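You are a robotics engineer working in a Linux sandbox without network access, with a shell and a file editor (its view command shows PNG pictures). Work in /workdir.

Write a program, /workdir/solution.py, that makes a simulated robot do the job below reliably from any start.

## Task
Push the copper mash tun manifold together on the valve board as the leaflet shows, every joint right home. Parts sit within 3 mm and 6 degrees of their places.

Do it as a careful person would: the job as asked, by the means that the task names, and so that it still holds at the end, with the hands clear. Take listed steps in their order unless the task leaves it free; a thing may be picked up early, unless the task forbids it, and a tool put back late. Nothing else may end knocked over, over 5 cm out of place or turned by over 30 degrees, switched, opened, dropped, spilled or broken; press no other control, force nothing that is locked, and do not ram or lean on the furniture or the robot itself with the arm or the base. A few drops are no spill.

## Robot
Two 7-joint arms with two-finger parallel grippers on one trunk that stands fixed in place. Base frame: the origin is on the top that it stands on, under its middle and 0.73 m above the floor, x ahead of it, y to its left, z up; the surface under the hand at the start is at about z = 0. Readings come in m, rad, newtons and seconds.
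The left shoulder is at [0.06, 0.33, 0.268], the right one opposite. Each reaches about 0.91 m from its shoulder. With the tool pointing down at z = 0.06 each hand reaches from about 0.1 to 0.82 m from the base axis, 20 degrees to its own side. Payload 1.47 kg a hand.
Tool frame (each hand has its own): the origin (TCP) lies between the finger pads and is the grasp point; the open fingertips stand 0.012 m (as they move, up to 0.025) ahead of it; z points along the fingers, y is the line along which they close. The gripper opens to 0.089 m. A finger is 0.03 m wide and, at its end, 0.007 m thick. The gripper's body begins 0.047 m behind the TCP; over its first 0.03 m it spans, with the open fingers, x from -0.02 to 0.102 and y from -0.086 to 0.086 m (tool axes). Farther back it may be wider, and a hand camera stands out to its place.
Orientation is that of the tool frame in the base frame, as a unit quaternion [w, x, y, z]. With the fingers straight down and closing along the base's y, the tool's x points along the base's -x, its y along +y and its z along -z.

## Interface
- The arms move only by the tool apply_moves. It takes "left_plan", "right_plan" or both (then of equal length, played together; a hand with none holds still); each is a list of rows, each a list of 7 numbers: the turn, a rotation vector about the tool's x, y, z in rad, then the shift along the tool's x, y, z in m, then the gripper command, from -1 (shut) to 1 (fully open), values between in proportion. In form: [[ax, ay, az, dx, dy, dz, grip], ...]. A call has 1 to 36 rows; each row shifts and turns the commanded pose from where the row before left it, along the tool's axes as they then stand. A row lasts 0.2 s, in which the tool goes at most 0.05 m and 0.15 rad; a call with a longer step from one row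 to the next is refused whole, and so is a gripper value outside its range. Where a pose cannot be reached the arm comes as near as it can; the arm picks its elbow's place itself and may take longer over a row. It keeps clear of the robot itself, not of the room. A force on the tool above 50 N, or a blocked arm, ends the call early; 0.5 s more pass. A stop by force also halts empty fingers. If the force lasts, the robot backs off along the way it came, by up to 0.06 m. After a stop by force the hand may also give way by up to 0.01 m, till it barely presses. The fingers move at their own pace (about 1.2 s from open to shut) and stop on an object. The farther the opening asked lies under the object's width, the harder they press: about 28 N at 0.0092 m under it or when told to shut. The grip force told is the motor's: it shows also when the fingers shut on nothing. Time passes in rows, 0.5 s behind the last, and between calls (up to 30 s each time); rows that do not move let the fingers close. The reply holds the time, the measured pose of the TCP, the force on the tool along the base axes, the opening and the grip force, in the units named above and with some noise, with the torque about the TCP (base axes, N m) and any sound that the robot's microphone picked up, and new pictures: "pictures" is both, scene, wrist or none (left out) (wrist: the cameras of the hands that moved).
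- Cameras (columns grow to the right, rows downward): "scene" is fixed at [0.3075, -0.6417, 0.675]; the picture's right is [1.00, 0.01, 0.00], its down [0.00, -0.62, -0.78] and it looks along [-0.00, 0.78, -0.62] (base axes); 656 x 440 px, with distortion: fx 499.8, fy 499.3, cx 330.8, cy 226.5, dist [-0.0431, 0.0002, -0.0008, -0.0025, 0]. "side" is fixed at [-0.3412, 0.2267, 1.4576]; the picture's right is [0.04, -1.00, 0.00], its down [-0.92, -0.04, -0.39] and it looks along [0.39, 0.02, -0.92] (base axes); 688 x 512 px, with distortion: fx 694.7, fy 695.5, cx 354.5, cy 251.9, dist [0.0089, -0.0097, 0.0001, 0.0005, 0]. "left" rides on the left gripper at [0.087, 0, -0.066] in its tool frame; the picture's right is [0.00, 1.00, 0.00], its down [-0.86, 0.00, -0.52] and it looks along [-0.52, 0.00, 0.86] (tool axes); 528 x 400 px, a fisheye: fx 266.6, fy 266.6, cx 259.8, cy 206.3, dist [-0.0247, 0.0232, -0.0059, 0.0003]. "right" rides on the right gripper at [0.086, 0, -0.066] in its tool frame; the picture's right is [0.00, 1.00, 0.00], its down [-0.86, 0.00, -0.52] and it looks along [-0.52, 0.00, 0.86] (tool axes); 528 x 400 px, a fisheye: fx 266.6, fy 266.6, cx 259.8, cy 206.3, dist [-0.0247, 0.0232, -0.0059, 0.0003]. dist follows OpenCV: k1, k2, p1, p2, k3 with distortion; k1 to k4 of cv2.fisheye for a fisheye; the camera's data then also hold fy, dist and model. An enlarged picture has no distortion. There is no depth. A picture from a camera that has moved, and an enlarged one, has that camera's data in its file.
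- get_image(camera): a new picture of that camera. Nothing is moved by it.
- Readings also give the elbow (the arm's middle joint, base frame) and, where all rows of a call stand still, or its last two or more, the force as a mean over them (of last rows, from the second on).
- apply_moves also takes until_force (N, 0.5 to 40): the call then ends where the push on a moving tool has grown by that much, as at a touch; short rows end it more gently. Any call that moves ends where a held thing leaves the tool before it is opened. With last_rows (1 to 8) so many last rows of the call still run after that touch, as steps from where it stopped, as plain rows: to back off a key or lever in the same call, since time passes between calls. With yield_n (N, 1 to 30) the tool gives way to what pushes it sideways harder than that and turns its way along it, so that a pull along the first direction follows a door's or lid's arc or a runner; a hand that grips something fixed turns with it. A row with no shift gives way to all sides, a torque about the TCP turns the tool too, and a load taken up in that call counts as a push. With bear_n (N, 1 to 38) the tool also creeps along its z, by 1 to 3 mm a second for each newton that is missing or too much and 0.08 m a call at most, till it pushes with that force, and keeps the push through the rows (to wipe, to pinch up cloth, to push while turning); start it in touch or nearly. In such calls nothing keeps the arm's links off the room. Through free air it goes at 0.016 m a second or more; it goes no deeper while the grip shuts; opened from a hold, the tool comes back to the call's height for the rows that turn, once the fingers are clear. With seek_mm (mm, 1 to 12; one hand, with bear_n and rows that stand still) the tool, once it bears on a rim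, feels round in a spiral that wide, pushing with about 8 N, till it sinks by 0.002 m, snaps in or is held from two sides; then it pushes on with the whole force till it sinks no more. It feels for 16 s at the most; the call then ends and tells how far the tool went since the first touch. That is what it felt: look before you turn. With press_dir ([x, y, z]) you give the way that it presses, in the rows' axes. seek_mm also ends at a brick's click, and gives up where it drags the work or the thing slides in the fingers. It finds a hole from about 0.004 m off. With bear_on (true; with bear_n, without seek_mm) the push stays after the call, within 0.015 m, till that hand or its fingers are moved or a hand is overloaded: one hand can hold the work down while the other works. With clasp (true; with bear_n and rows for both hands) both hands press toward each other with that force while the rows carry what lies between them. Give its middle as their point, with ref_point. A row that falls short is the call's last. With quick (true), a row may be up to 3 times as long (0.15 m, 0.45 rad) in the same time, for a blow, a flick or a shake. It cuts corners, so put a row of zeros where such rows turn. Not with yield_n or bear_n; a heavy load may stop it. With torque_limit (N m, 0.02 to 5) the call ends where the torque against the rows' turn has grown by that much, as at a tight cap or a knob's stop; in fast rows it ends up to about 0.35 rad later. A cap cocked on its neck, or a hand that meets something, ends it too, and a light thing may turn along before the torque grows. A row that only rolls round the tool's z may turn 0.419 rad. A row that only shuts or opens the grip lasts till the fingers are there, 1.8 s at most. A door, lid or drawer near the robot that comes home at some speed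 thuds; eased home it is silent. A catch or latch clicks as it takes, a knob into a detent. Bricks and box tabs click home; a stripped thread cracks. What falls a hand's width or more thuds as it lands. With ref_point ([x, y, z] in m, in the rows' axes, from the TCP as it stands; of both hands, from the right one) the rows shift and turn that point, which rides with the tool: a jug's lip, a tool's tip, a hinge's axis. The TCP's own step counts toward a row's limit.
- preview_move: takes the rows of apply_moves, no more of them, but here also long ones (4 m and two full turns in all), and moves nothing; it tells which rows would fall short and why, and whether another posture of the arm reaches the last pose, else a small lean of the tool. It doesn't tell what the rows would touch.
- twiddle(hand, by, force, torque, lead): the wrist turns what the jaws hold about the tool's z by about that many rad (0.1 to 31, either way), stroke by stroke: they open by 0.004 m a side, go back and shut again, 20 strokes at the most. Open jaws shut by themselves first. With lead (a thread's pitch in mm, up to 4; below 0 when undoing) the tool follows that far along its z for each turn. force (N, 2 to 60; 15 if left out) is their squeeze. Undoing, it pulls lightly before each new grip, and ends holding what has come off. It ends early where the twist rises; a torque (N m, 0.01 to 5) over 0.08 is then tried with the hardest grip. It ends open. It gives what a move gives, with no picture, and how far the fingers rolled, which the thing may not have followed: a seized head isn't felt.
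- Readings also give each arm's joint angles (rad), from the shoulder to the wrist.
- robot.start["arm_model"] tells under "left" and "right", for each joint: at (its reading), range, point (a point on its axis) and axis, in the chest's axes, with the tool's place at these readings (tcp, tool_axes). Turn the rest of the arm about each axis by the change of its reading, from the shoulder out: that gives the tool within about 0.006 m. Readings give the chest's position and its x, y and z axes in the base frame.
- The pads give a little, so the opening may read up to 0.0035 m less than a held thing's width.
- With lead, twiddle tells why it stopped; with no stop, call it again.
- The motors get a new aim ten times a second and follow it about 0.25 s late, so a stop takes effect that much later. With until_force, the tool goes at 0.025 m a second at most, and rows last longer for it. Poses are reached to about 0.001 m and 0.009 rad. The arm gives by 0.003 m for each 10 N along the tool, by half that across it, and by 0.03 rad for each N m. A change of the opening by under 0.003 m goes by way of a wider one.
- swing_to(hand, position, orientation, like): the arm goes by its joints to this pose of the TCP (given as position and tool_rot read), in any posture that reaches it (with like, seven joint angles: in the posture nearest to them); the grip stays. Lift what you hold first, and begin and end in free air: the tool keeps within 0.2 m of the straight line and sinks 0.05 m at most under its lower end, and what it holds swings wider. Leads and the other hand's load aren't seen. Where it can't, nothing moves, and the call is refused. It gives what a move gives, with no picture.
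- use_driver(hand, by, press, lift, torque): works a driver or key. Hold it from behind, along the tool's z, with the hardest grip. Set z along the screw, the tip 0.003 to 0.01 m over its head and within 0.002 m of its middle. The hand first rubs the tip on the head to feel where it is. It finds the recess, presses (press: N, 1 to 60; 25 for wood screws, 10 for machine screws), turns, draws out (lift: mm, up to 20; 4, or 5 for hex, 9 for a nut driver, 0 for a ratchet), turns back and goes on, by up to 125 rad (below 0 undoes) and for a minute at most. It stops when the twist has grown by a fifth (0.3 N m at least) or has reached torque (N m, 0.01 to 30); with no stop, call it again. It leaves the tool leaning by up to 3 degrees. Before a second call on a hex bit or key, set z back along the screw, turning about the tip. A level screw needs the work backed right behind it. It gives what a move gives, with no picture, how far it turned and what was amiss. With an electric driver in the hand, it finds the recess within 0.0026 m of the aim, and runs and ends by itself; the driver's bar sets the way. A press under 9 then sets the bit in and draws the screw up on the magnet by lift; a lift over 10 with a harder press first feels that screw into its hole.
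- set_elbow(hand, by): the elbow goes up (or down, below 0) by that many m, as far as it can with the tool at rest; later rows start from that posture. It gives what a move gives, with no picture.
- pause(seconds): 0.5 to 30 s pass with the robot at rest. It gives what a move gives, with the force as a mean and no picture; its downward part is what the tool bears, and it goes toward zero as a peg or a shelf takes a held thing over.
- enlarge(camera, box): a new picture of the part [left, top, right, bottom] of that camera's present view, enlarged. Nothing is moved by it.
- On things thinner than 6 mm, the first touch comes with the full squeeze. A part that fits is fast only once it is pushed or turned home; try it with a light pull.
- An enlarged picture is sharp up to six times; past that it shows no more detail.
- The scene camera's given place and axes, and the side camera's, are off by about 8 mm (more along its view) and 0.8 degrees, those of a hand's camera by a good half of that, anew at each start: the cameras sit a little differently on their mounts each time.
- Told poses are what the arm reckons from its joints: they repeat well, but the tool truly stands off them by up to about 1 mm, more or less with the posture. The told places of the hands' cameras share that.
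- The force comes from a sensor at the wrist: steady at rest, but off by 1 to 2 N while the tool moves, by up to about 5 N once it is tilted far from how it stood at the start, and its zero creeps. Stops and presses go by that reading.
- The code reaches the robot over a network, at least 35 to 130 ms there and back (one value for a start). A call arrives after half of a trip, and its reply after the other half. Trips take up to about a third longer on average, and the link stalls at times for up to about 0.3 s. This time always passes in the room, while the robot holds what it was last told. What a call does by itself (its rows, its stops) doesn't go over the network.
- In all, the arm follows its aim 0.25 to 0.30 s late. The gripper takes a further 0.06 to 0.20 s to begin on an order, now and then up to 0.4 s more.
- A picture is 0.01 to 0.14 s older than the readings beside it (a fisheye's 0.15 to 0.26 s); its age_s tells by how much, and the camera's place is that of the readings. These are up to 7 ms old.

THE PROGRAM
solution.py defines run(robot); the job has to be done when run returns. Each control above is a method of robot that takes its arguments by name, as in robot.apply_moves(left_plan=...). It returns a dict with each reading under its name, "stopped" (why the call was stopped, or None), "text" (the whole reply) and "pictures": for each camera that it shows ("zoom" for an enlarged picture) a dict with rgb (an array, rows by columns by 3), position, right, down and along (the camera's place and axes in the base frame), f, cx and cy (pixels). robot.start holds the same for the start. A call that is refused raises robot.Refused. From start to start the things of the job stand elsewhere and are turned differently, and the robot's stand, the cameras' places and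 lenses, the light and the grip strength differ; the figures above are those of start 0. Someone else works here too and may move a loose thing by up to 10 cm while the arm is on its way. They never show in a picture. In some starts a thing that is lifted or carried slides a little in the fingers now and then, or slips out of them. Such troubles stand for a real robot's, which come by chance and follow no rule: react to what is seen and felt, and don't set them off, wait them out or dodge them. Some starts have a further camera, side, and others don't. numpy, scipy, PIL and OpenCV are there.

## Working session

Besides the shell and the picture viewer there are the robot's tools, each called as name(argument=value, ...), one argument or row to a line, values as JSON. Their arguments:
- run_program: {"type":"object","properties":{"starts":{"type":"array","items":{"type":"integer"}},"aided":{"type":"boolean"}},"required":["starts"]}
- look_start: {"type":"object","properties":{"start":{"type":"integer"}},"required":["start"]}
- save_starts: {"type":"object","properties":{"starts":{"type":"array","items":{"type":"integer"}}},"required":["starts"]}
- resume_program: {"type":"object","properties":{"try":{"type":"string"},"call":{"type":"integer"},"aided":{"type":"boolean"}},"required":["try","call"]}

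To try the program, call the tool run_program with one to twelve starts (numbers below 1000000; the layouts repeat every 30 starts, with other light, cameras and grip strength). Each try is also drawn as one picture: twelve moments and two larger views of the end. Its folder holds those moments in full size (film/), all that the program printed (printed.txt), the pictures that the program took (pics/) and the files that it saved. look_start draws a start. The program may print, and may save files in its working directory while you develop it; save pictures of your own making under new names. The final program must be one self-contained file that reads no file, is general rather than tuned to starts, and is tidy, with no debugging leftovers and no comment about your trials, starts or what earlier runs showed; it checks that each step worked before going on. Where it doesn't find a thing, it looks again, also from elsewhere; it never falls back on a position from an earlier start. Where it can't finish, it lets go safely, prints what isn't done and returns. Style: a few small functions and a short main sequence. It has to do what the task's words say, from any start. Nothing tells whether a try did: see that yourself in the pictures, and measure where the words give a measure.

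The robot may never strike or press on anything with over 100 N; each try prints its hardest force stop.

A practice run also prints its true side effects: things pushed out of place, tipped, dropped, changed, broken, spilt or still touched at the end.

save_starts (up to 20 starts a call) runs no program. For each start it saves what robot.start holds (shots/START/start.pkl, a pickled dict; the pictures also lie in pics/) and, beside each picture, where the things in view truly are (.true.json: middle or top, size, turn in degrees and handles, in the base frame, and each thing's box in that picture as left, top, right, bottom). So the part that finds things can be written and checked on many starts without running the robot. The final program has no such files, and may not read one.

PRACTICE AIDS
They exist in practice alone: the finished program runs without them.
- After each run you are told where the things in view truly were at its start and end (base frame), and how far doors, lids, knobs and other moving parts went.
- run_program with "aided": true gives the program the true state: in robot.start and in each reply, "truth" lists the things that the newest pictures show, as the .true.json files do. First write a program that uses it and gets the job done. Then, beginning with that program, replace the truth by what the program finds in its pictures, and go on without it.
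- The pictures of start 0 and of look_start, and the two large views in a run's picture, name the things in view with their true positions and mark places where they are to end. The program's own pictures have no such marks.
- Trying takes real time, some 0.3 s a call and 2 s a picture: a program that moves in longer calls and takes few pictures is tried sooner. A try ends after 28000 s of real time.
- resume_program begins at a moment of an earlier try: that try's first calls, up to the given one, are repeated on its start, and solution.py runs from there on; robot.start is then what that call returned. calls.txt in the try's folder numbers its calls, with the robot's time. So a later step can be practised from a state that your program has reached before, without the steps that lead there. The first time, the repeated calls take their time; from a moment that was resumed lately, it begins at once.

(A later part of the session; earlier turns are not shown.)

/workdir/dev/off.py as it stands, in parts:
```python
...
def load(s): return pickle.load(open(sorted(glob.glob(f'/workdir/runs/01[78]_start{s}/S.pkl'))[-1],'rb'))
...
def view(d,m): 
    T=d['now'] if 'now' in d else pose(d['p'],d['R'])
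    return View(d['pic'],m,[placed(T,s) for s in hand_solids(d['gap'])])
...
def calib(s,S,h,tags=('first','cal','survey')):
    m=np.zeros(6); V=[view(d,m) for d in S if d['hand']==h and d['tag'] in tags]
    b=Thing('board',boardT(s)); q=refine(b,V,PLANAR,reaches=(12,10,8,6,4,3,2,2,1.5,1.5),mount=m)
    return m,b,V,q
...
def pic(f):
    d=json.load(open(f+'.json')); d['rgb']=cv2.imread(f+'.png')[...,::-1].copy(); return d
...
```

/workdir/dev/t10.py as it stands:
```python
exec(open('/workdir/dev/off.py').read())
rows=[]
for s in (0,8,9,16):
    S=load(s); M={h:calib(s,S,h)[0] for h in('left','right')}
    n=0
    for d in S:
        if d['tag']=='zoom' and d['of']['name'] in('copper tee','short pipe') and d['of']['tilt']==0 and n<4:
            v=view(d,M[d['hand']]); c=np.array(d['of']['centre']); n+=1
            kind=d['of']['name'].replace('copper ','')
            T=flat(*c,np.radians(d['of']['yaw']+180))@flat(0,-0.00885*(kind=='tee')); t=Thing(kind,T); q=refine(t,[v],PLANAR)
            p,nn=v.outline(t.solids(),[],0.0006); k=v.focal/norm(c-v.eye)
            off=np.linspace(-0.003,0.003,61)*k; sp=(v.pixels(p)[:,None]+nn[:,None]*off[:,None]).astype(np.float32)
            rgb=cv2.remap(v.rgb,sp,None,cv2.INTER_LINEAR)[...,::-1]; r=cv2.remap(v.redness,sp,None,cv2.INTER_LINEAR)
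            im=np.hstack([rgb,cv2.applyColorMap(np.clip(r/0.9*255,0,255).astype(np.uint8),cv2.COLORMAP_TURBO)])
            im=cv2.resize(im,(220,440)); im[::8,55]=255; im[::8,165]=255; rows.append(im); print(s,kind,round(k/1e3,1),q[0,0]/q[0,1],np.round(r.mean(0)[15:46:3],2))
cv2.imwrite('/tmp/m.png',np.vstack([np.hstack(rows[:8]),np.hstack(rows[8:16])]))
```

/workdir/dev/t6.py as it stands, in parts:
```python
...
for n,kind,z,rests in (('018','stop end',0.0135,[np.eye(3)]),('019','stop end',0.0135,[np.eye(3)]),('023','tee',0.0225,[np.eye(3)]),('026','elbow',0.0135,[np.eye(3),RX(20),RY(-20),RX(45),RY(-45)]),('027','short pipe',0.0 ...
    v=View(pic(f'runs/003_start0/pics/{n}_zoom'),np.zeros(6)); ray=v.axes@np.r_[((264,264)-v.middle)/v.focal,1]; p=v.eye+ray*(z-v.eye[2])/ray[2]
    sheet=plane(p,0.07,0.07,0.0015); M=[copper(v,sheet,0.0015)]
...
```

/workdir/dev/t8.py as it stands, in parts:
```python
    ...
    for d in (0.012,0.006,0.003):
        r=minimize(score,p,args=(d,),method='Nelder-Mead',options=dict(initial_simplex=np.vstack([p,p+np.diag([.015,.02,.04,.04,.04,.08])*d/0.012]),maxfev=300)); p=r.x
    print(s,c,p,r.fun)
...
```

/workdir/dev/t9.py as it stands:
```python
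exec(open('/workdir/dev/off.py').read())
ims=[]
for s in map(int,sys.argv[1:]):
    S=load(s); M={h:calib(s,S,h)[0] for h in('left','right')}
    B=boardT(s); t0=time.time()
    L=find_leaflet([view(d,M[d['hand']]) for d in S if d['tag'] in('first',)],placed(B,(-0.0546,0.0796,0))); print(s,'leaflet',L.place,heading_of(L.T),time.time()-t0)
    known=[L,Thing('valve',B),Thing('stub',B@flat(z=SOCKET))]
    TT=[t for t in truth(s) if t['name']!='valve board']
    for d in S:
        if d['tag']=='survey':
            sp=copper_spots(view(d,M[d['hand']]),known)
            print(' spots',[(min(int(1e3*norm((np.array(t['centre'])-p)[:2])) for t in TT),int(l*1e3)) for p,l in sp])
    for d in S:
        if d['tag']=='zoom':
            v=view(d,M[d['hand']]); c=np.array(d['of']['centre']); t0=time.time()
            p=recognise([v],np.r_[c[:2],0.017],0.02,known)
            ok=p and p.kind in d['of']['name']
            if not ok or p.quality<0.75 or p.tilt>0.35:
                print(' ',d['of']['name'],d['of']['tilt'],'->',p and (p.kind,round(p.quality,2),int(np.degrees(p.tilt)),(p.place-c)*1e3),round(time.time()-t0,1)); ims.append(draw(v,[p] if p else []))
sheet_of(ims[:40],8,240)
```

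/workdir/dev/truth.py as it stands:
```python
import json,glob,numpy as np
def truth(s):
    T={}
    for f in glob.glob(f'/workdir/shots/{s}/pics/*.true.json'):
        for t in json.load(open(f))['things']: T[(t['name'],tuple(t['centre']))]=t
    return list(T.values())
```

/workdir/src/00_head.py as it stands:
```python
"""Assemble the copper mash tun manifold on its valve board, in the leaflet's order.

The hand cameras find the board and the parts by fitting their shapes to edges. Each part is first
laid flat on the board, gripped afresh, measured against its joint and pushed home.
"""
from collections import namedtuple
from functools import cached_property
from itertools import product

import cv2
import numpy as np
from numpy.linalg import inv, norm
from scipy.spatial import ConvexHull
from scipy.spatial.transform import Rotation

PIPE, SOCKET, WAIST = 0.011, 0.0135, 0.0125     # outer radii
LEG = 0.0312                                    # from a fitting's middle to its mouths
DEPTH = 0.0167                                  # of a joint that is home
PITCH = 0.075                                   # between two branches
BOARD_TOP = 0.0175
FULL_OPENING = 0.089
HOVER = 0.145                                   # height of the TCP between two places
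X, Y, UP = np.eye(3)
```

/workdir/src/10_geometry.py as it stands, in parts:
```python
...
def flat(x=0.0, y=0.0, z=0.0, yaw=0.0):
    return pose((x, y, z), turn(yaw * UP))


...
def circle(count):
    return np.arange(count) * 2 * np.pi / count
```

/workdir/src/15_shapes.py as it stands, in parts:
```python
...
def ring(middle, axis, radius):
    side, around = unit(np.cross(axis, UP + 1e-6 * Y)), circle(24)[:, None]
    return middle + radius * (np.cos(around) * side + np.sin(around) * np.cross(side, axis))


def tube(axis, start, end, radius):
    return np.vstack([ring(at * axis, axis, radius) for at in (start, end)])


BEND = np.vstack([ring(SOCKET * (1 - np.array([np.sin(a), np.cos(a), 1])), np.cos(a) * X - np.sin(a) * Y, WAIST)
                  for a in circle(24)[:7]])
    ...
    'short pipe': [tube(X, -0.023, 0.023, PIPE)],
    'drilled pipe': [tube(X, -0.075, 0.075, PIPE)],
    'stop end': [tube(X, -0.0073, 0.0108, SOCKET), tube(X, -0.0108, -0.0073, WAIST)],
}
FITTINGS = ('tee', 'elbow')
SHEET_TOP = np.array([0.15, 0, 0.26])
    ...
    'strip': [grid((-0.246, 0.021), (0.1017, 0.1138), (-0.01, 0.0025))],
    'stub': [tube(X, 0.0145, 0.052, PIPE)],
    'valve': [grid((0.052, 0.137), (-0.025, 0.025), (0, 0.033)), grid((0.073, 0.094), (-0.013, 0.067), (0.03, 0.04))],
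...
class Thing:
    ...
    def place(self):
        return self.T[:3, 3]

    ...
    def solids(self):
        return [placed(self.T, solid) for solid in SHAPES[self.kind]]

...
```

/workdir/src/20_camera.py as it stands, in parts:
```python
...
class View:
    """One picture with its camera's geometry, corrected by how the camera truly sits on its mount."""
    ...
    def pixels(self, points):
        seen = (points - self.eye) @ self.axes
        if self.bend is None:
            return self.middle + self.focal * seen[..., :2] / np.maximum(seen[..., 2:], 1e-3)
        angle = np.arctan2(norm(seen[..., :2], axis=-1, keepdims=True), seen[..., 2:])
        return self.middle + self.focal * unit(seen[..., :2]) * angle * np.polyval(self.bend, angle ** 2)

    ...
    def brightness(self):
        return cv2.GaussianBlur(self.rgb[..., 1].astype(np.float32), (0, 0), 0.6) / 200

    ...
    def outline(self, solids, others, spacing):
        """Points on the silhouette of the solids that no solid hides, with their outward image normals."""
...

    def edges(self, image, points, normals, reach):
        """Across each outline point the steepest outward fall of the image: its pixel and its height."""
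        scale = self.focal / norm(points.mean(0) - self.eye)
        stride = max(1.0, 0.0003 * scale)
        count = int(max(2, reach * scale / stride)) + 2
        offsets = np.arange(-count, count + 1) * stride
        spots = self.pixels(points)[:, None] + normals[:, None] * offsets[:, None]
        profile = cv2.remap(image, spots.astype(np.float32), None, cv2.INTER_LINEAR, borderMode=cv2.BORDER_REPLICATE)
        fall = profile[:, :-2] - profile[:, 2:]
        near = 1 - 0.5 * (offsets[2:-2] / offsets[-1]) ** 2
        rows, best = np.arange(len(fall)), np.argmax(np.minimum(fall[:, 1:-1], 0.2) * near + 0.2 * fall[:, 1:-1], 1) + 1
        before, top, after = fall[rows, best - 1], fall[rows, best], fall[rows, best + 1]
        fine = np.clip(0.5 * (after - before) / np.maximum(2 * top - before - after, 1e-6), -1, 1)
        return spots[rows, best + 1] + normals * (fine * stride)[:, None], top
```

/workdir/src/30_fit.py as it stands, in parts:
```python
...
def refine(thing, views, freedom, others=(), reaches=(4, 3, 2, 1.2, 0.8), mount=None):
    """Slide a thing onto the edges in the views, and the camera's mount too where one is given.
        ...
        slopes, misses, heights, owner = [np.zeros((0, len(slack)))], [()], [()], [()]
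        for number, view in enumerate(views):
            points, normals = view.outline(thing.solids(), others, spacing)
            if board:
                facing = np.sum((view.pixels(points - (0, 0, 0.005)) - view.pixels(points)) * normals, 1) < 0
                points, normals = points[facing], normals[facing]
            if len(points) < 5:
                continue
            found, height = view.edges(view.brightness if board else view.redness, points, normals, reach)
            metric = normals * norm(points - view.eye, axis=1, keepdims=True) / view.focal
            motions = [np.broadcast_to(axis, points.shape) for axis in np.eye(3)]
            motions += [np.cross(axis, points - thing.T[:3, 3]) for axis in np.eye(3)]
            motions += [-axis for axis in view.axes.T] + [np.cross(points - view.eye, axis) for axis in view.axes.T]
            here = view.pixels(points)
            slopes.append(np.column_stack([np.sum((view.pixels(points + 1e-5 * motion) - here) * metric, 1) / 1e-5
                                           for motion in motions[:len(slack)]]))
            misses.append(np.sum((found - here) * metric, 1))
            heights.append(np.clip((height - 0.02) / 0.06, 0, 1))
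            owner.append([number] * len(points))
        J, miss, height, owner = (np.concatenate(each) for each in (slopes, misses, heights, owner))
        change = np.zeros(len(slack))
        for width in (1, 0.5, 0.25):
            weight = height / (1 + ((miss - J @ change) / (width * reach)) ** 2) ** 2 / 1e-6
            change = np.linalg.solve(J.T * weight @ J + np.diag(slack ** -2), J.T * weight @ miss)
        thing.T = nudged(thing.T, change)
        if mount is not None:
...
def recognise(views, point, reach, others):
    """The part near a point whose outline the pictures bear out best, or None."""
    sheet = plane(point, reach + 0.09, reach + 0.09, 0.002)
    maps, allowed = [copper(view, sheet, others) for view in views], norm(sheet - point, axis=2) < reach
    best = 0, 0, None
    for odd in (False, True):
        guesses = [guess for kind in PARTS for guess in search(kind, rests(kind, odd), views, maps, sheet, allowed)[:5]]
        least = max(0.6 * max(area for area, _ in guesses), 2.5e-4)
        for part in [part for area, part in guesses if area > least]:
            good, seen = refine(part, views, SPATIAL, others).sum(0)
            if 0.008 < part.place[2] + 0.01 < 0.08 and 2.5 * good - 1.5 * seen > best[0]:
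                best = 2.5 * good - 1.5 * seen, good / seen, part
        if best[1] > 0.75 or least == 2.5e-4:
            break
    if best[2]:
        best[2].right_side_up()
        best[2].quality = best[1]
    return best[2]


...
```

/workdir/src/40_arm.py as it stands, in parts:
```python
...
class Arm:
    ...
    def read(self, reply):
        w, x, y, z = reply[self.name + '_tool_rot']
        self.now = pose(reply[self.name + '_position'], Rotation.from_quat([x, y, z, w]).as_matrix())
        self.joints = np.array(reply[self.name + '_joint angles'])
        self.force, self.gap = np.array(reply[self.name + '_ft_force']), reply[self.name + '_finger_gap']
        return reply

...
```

View /tmp/m.png

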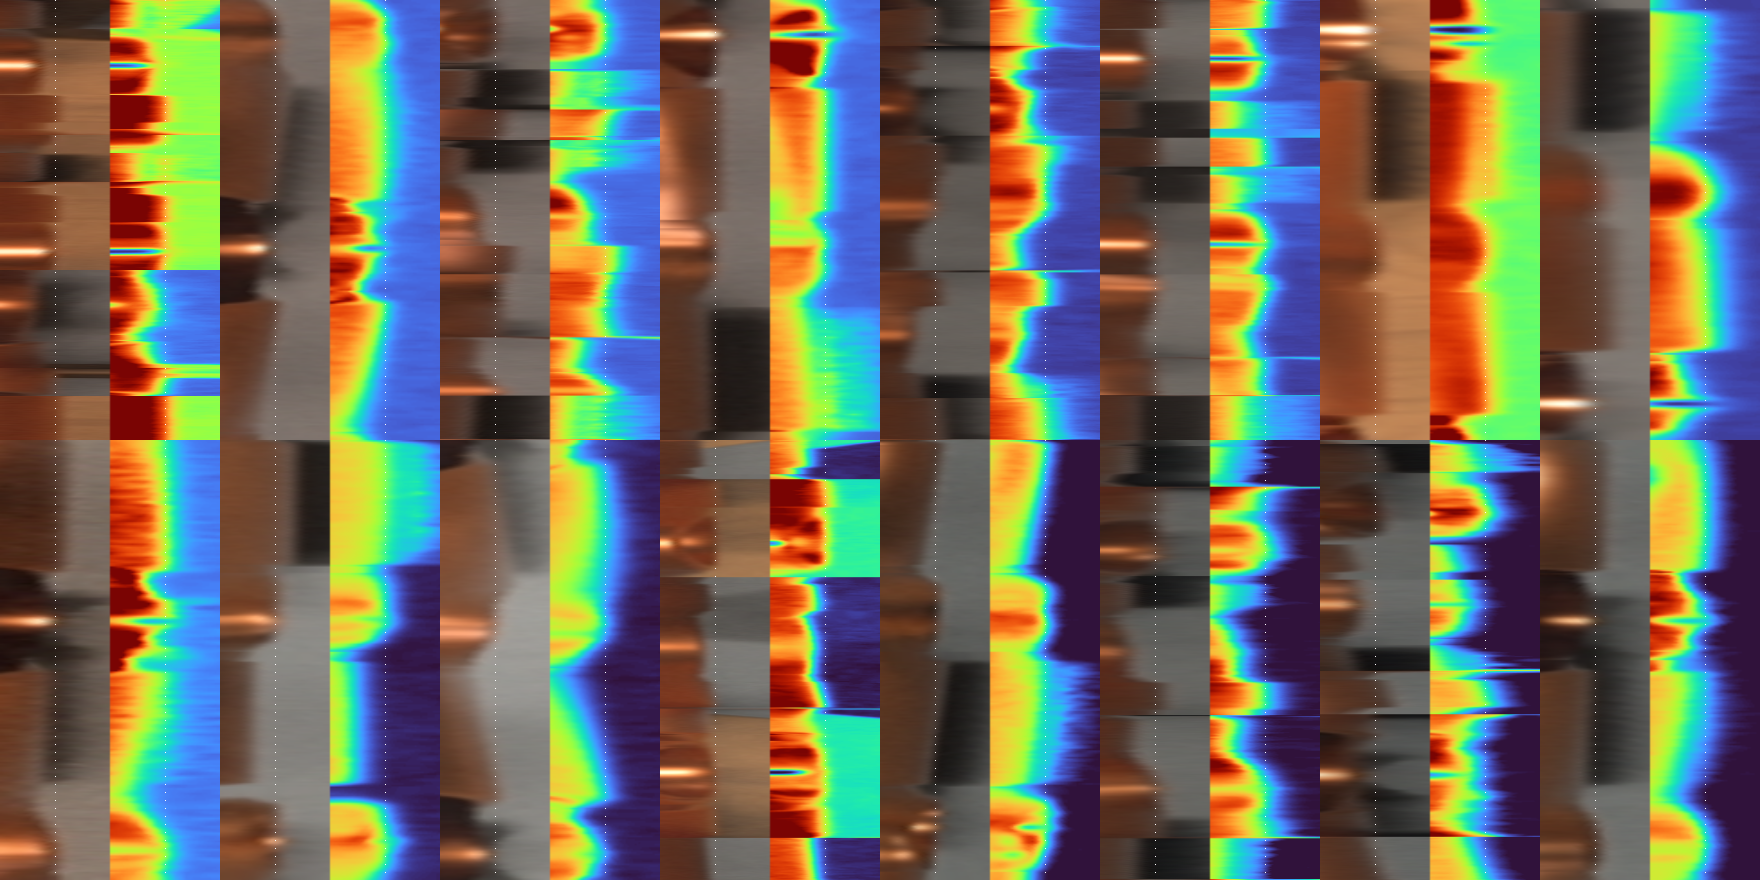

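```bash
cd /workdir && python3 - <<'E'
s=open('src/20_camera.py').read()
a=s.index('    def edges(')
s=s[:a]+'''    def edges(self, points, normals, reach, copper):
        """Across each outline point the likeliest edge: its pixel and how clear it is, from 0 to 1.

        Colour tells the edge of copper from that of a shadow, but only brightness is sharp.
        """
        count = int(max(2, reach * self.focal / norm(points.mean(0) - self.eye))) + 4
        offsets = np.arange(-count, count + 1.0)
        spots = (self.pixels(points)[:, None] + normals[:, None] * offsets[:, None]).astype(np.float32)
        light, red = (cv2.remap(image, spots, None, cv2.INTER_LINEAR, borderMode=cv2.BORDER_REPLICATE)
                      for image in (self.brightness, self.redness))
        dimming = (light[:, 2:-4] - light[:, 4:-2]) / (light[:, :-6] + light[:, 6:] + 20)
        paling = np.clip((red[:, :-6] - red[:, 6:] - 0.03) / 0.1, 0, None)
        score = np.tanh(0.6 * paling) * (abs(dimming) + 0.012) if copper else dimming
        near = 1 - 0.5 * (offsets[4:-4] / offsets[-4]) ** 2
        rows, best = np.arange(len(score)), np.argmax(np.cbrt(score[:, 1:-1]) * near, 1) + 1
        before, top, after = (score[rows, best + i] for i in (-1, 0, 1))
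        fine = np.clip(0.5 * (after - before) / np.maximum(2 * top - before - after, 1e-6), -1, 1)
        return spots[rows, best + 3] + normals * fine[:, None], np.clip(paling[rows, best] if copper else top / 0.06, 0, 1)

'''
s=s.replace("cv2.GaussianBlur(self.rgb[..., 1].astype(np.float32), (0, 0), 0.6) / 200","cv2.GaussianBlur(self.rgb.astype(np.float32) @ np.float32([0.3, 0.59, 0.11]), (0, 0), 0.6)")
open('src/20_camera.py','w').write(s)
s=open('src/30_fit.py').read()
s=s.replace("view.edges(view.brightness if board else view.redness, points, normals, reach)","view.edges(points, normals, reach, copper=not board)").replace("heights.append(np.clip((height - 0.02) / 0.06, 0, 1))","heights.append(height)")
open('src/30_fit.py','w').write(s)
E
python3 dev/t10.py | cut -c1-40
```

```text
0 tee 2.5 0.5896341292194461 [0.75 0.7  
0 short pipe 2.6 0.866297023152783 [0.59
0 tee 2.0 0.6164173307231892 [0.56 0.5  
0 short pipe 2.5 0.8840255515084405 [0.6
8 tee 2.7 0.7190106741395178 [0.6  0.53 
8 tee 2.7 0.6869706491722466 [0.57 0.52 
8 short pipe 2.2 0.8317729803414455 [0.7
8 short pipe 1.6 0.7708686576180293 [0.4
9 short pipe 1.7 0.7433918349998265 [0.6
9 short pipe 2.2 0.8980309644379877 [0.4
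9 short pipe 2.2 0.751430637812467 [0.41
9 tee 3.9 0.7183186359672636 [0.74 0.69 
16 short pipe 2.9 0.9063759721109452 [0.
16 tee 1.7 0.5318123196470189 [ 0.44  0.
16 tee 1.6 0.6080651005376505 [0.46 0.4 
16 short pipe 2.0 0.8652688366217449 [0.
```

View /tmp/m.png

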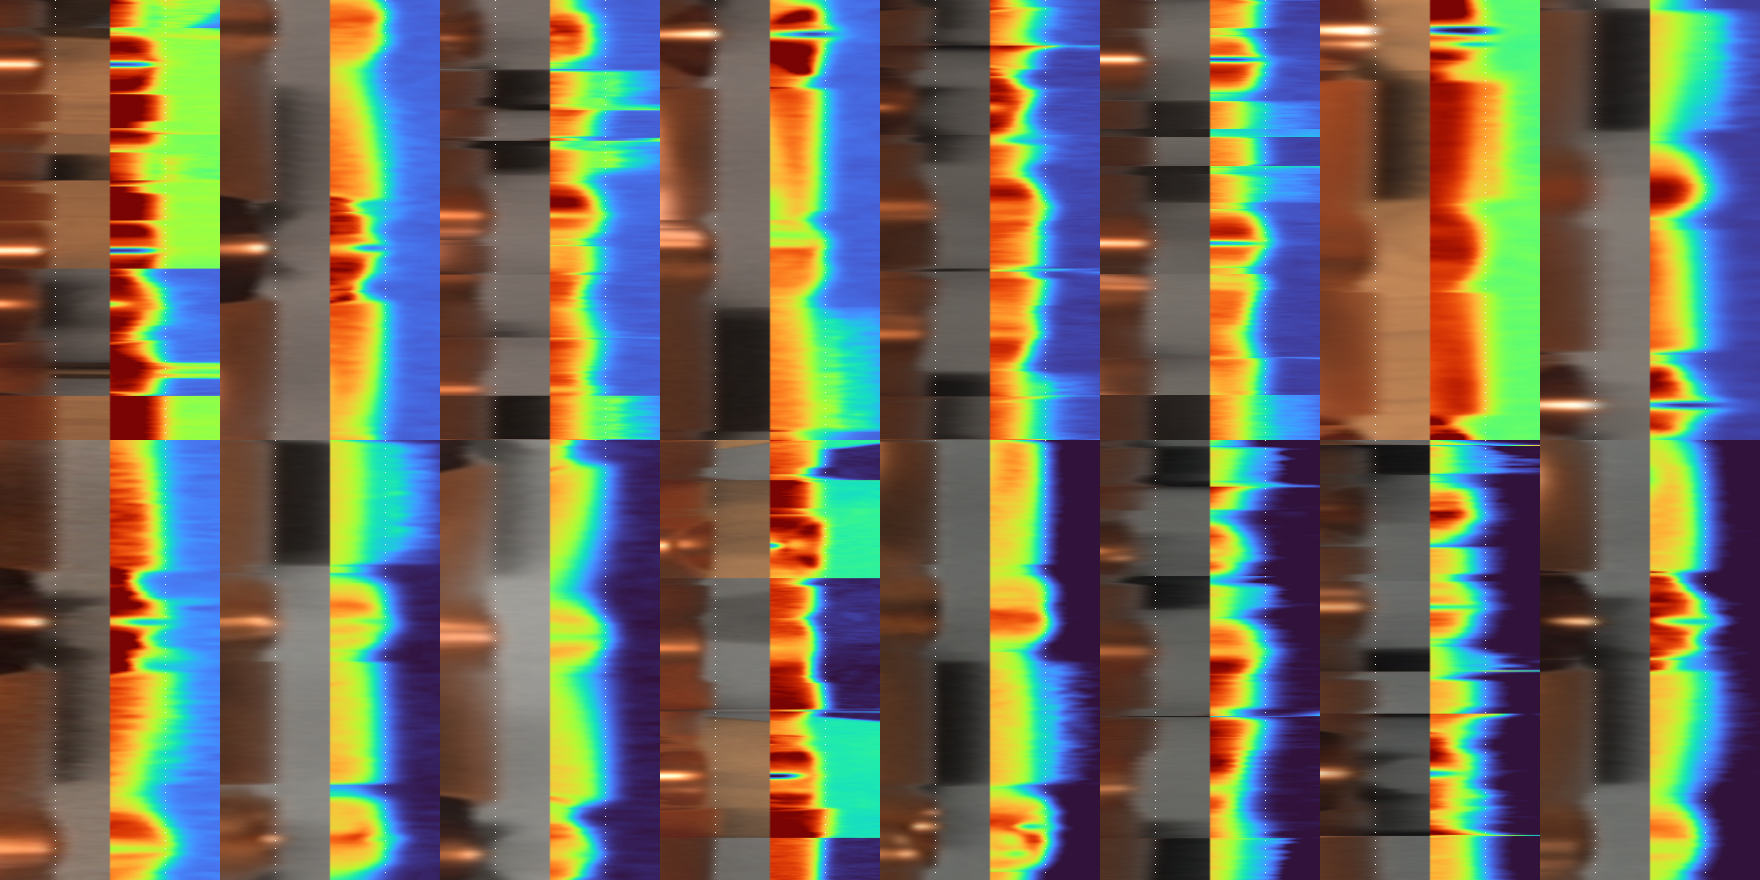

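```bash
cd /workdir && cat > dev/t7.py <<'E'
exec(open('/workdir/dev/off.py').read())
from scipy.optimize import minimize
fits={'tee':[],'stop end':[],'elbow':[],'short pipe':[],'drilled pipe':[]}
for n,kind,z in (('018','stop end',0.0135),('019','stop end',0.0135),('023','tee',0.0225),('026','elbow',0.0135),('027','short pipe',0.02)):
    v=View(pic(f'runs/003_start0/pics/{n}_zoom'),np.zeros(6)); ray=v.axes@np.r_[((264,264)-v.middle)/v.focal,1]; p=v.eye+ray*(z-v.eye[2])/ray[2]
    t=recognise([v],p,0.03,[]); print(n,t and (t.kind,t.quality))
    if t: fits[t.kind].append((v,t,SPATIAL))
for s in (0,8,9,16):
    S=load(s); M={h:calib(s,S,h)[0] for h in('left','right')}
    for d in S:
        if d['tag']=='zoom' and d['of']['tilt']==0:
            v=view(d,M[d['hand']]); c=np.array(d['of']['centre']); kind=d['of']['name'].replace('copper ','')
            yaw=d['of']['yaw']+{'tee':180,'elbow':180,'short pipe':0}.get(kind,90)
            T=flat(*c,np.radians(yaw))@flat(-0.00885*(kind=='elbow'),-0.00885*(kind in FITTINGS)); t=Thing(kind,T); q=refine(t,[v],PLANAR)
            if q[0,0]/q[0,1]>0.5 and len(fits[kind])<10: fits[kind].append((v,t,PLANAR))
def shape(kind,p):
    p=np.array(p)*1e-3
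    if kind=='tee': R,W,L,Sh=p; return [tube(a,Sh,L,R) for a in (X,-X,Y)]+[tube(X,-Sh,Sh,W),tube(Y,0,Sh,W)]
    if kind=='elbow': R,W,L,Sh=p; return [tube(a,Sh,L,R) for a in (X,Y)]+[np.vstack([ring(Sh*(1-np.array([np.sin(a),np.cos(a),1])),np.cos(a)*X-np.sin(a)*Y,W) for a in circle(24)[:7]])]
    if kind=='stop end': R,W,L,St=p; return [tube(X,-St,L,R),tube(X,-L,-St,W)]
    R,L=p; return [tube(X,-L,L,R)]
def cost(p,kind):
    SHAPES[kind]=shape(kind,p); tot=[]
    for v,t,F in fits[kind]:
        t=Thing(kind,t.T); refine(t,[v],F,reaches=(1,0.8)); P,n=v.outline(t.solids(),[],0.0006); f,h=v.edges(P,n,0.001,True)
        m=np.sum((f-v.pixels(P))*n,1)*norm(P-v.eye,axis=1)/v.focal*1e3; tot.append(np.mean(np.minimum(np.abs(m),0.6)))
    return np.mean(tot)
for kind,p in (('tee',(13.2,12.3,31,13.5)),('elbow',(13.2,12.3,31,13.5)),('stop end',(13.3,12.4,10.8,7.3)),('short pipe',(11,23)),('drilled pipe',(11,75))):
    p=np.array(p,float); r=minimize(cost,p,args=(kind,),method='Nelder-Mead',options=dict(initial_simplex=np.vstack([p,p+0.3*np.eye(len(p))]),maxfev=70)); print(kind,len(fits[kind]),r.x,r.fun)
E
python3 dev/t7.py
```

```text
018 ('stop end', np.float64(0.9723848781745187))
019 ('stop end', np.float64(0.9644742577554583))
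023 ('tee', np.float64(0.9309985660594001))
026 ('elbow', np.float64(0.8970593547155002))
027 ('short pipe', np.float64(0.9562713347576645))
tee 10 [13.2371 12.3837 30.7764 13.8969] 0.18935704806584147
elbow 5 [13.2918 12.5568 30.6953 14.2249] 0.1712327737676363
stop end 10 [13.2925 12.3552 10.8047  6.9156] 0.23399253343408138
short pipe 10 [10.9697 22.7865] 0.2004581730399543
drilled pipe 10 [10.9704 74.8417] 0.1862238319698127
```

```bash
cd /workdir && python3 - <<'E'
h=open('src/00_head.py').read()
a=h.index('PIPE, SOCKET'); b=h.index('PITCH =')
h=h[:a]+'''PIPE, SOCKET, WAIST = 0.011, 0.0133, 0.0124     # outer radii
SHOULDER, LEG = 0.014, 0.0308                   # from a fitting's middle to its sockets and their mouths
DEPTH = 0.0161                                  # of a joint that is home
AXIS = 0.0135                                   # height of the manifold's axes over the board
'''+h[b:]
open('src/00_head.py','w').write(h)
s=open('src/15_shapes.py').read()
a=s.index('BEND = '); b=s.index('FITTINGS =')
s=s[:a]+'''BEND = np.vstack([ring(SHOULDER * (1 - np.array([np.sin(a), np.cos(a), 1])), np.cos(a) * X - np.sin(a) * Y, WAIST)
                  for a in circle(24)[:7]])
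PARTS = {
    'tee': [tube(axis, SHOULDER, LEG, SOCKET) for axis in (X, -X, Y)]
    + [tube(X, -SHOULDER, SHOULDER, WAIST), tube(Y, 0, SHOULDER, WAIST)],
    'elbow': [tube(X, SHOULDER, LEG, SOCKET), tube(Y, SHOULDER, LEG, SOCKET), BEND],
    'short pipe': [tube(X, -0.0228, 0.0228, PIPE)],
    'drilled pipe': [tube(X, -0.0748, 0.0748, PIPE)],
    'stop end': [tube(X, -0.007, 0.0108, SOCKET), tube(X, -0.0108, -0.007, WAIST)],
}
'''+s[b:]
s=s.replace("tube(X, 0.0145, 0.052, PIPE)","tube(X, LEG - DEPTH, 0.052, PIPE)")
open('src/15_shapes.py','w').write(s)
s=open('src/30_fit.py').read()
s=s.replace("if 0.008 < part.place[2] + 0.01 < 0.08 and","if -0.015 < part.place[2] < 0.07 and")
open('src/30_fit.py','w').write(s)
E
sed -i 's/flat(z=SOCKET)/flat(z=AXIS)/; s/^            print(. spots.*$/            pass/' dev/t9.py; python3 dev/t9.py 0 8 9 16
```

```text
0 leaflet [0.546 0.293 0.   ] 0.064 0.408458948135376
  stop end 0 -> ('stop end', np.float64(0.74), 66, array([ 3.1324,  2.9426, -4.2562])) 1.5
  stop end 0 -> None 1.5
  stop end 0 -> None 1.4
  copper elbow 132 -> ('elbow', np.float64(0.91), 52, array([ -7.2734,  -1.0374, -11.8492])) 1.4
  copper elbow 132 -> ('elbow', np.float64(0.87), 50, array([ -7.4609,  -0.1708, -10.0352])) 1.4
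8 leaflet [ 0.528 -0.265  0.   ] -0.108 0.2933955192565918
  drilled pipe 4 -> ('drilled pipe', np.float64(0.66), 4, array([-1.5287,  2.0949, -5.1842])) 1.3
  drilled pipe 0 -> ('drilled pipe', np.float64(0.73), 4, array([3.4841, 0.4303, 9.7443])) 1.3
  drilled pipe 12 -> ('drilled pipe', np.float64(0.73), 3, array([-0.5013,  0.58  , -4.1855])) 1.4
  drilled pipe 163 -> ('drilled pipe', np.float64(0.74), 6, array([-1.3232, -2.3535,  6.5508])) 1.5
  copper tee 0 -> ('tee', np.float64(0.73), 0, array([-2.6235,  8.3436,  2.3241])) 1.5
9 leaflet [0.532 0.028 0.   ] -0.108 0.29062581062316895
  drilled pipe 0 -> ('drilled pipe', np.float64(0.69), 1, array([ 0.4963, -1.9684,  0.7195])) 1.5
  stop end 0 -> ('stop end', np.float64(0.74), 1, array([ 0.3164, -1.5805, -0.6503])) 1.3
16 leaflet [0.514 0.204 0.   ] 0.044 0.33158349990844727
  stop end 90 -> ('stop end', np.float64(0.73), 88, array([-0.2062,  0.6962, -3.4179])) 1.6
  stop end 90 -> ('stop end', np.float64(0.84), 68, array([-1.8032, -1.4694, -3.8094])) 1.5
  copper elbow 90 -> ('stop end', np.float64(0.72), 59, array([-5.5827, -3.5866, -6.2968])) 1.5
  copper elbow 90 -> ('elbow', np.float64(0.71), 61, array([-6.395 , -1.2846, -4.3977])) 1.5
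```

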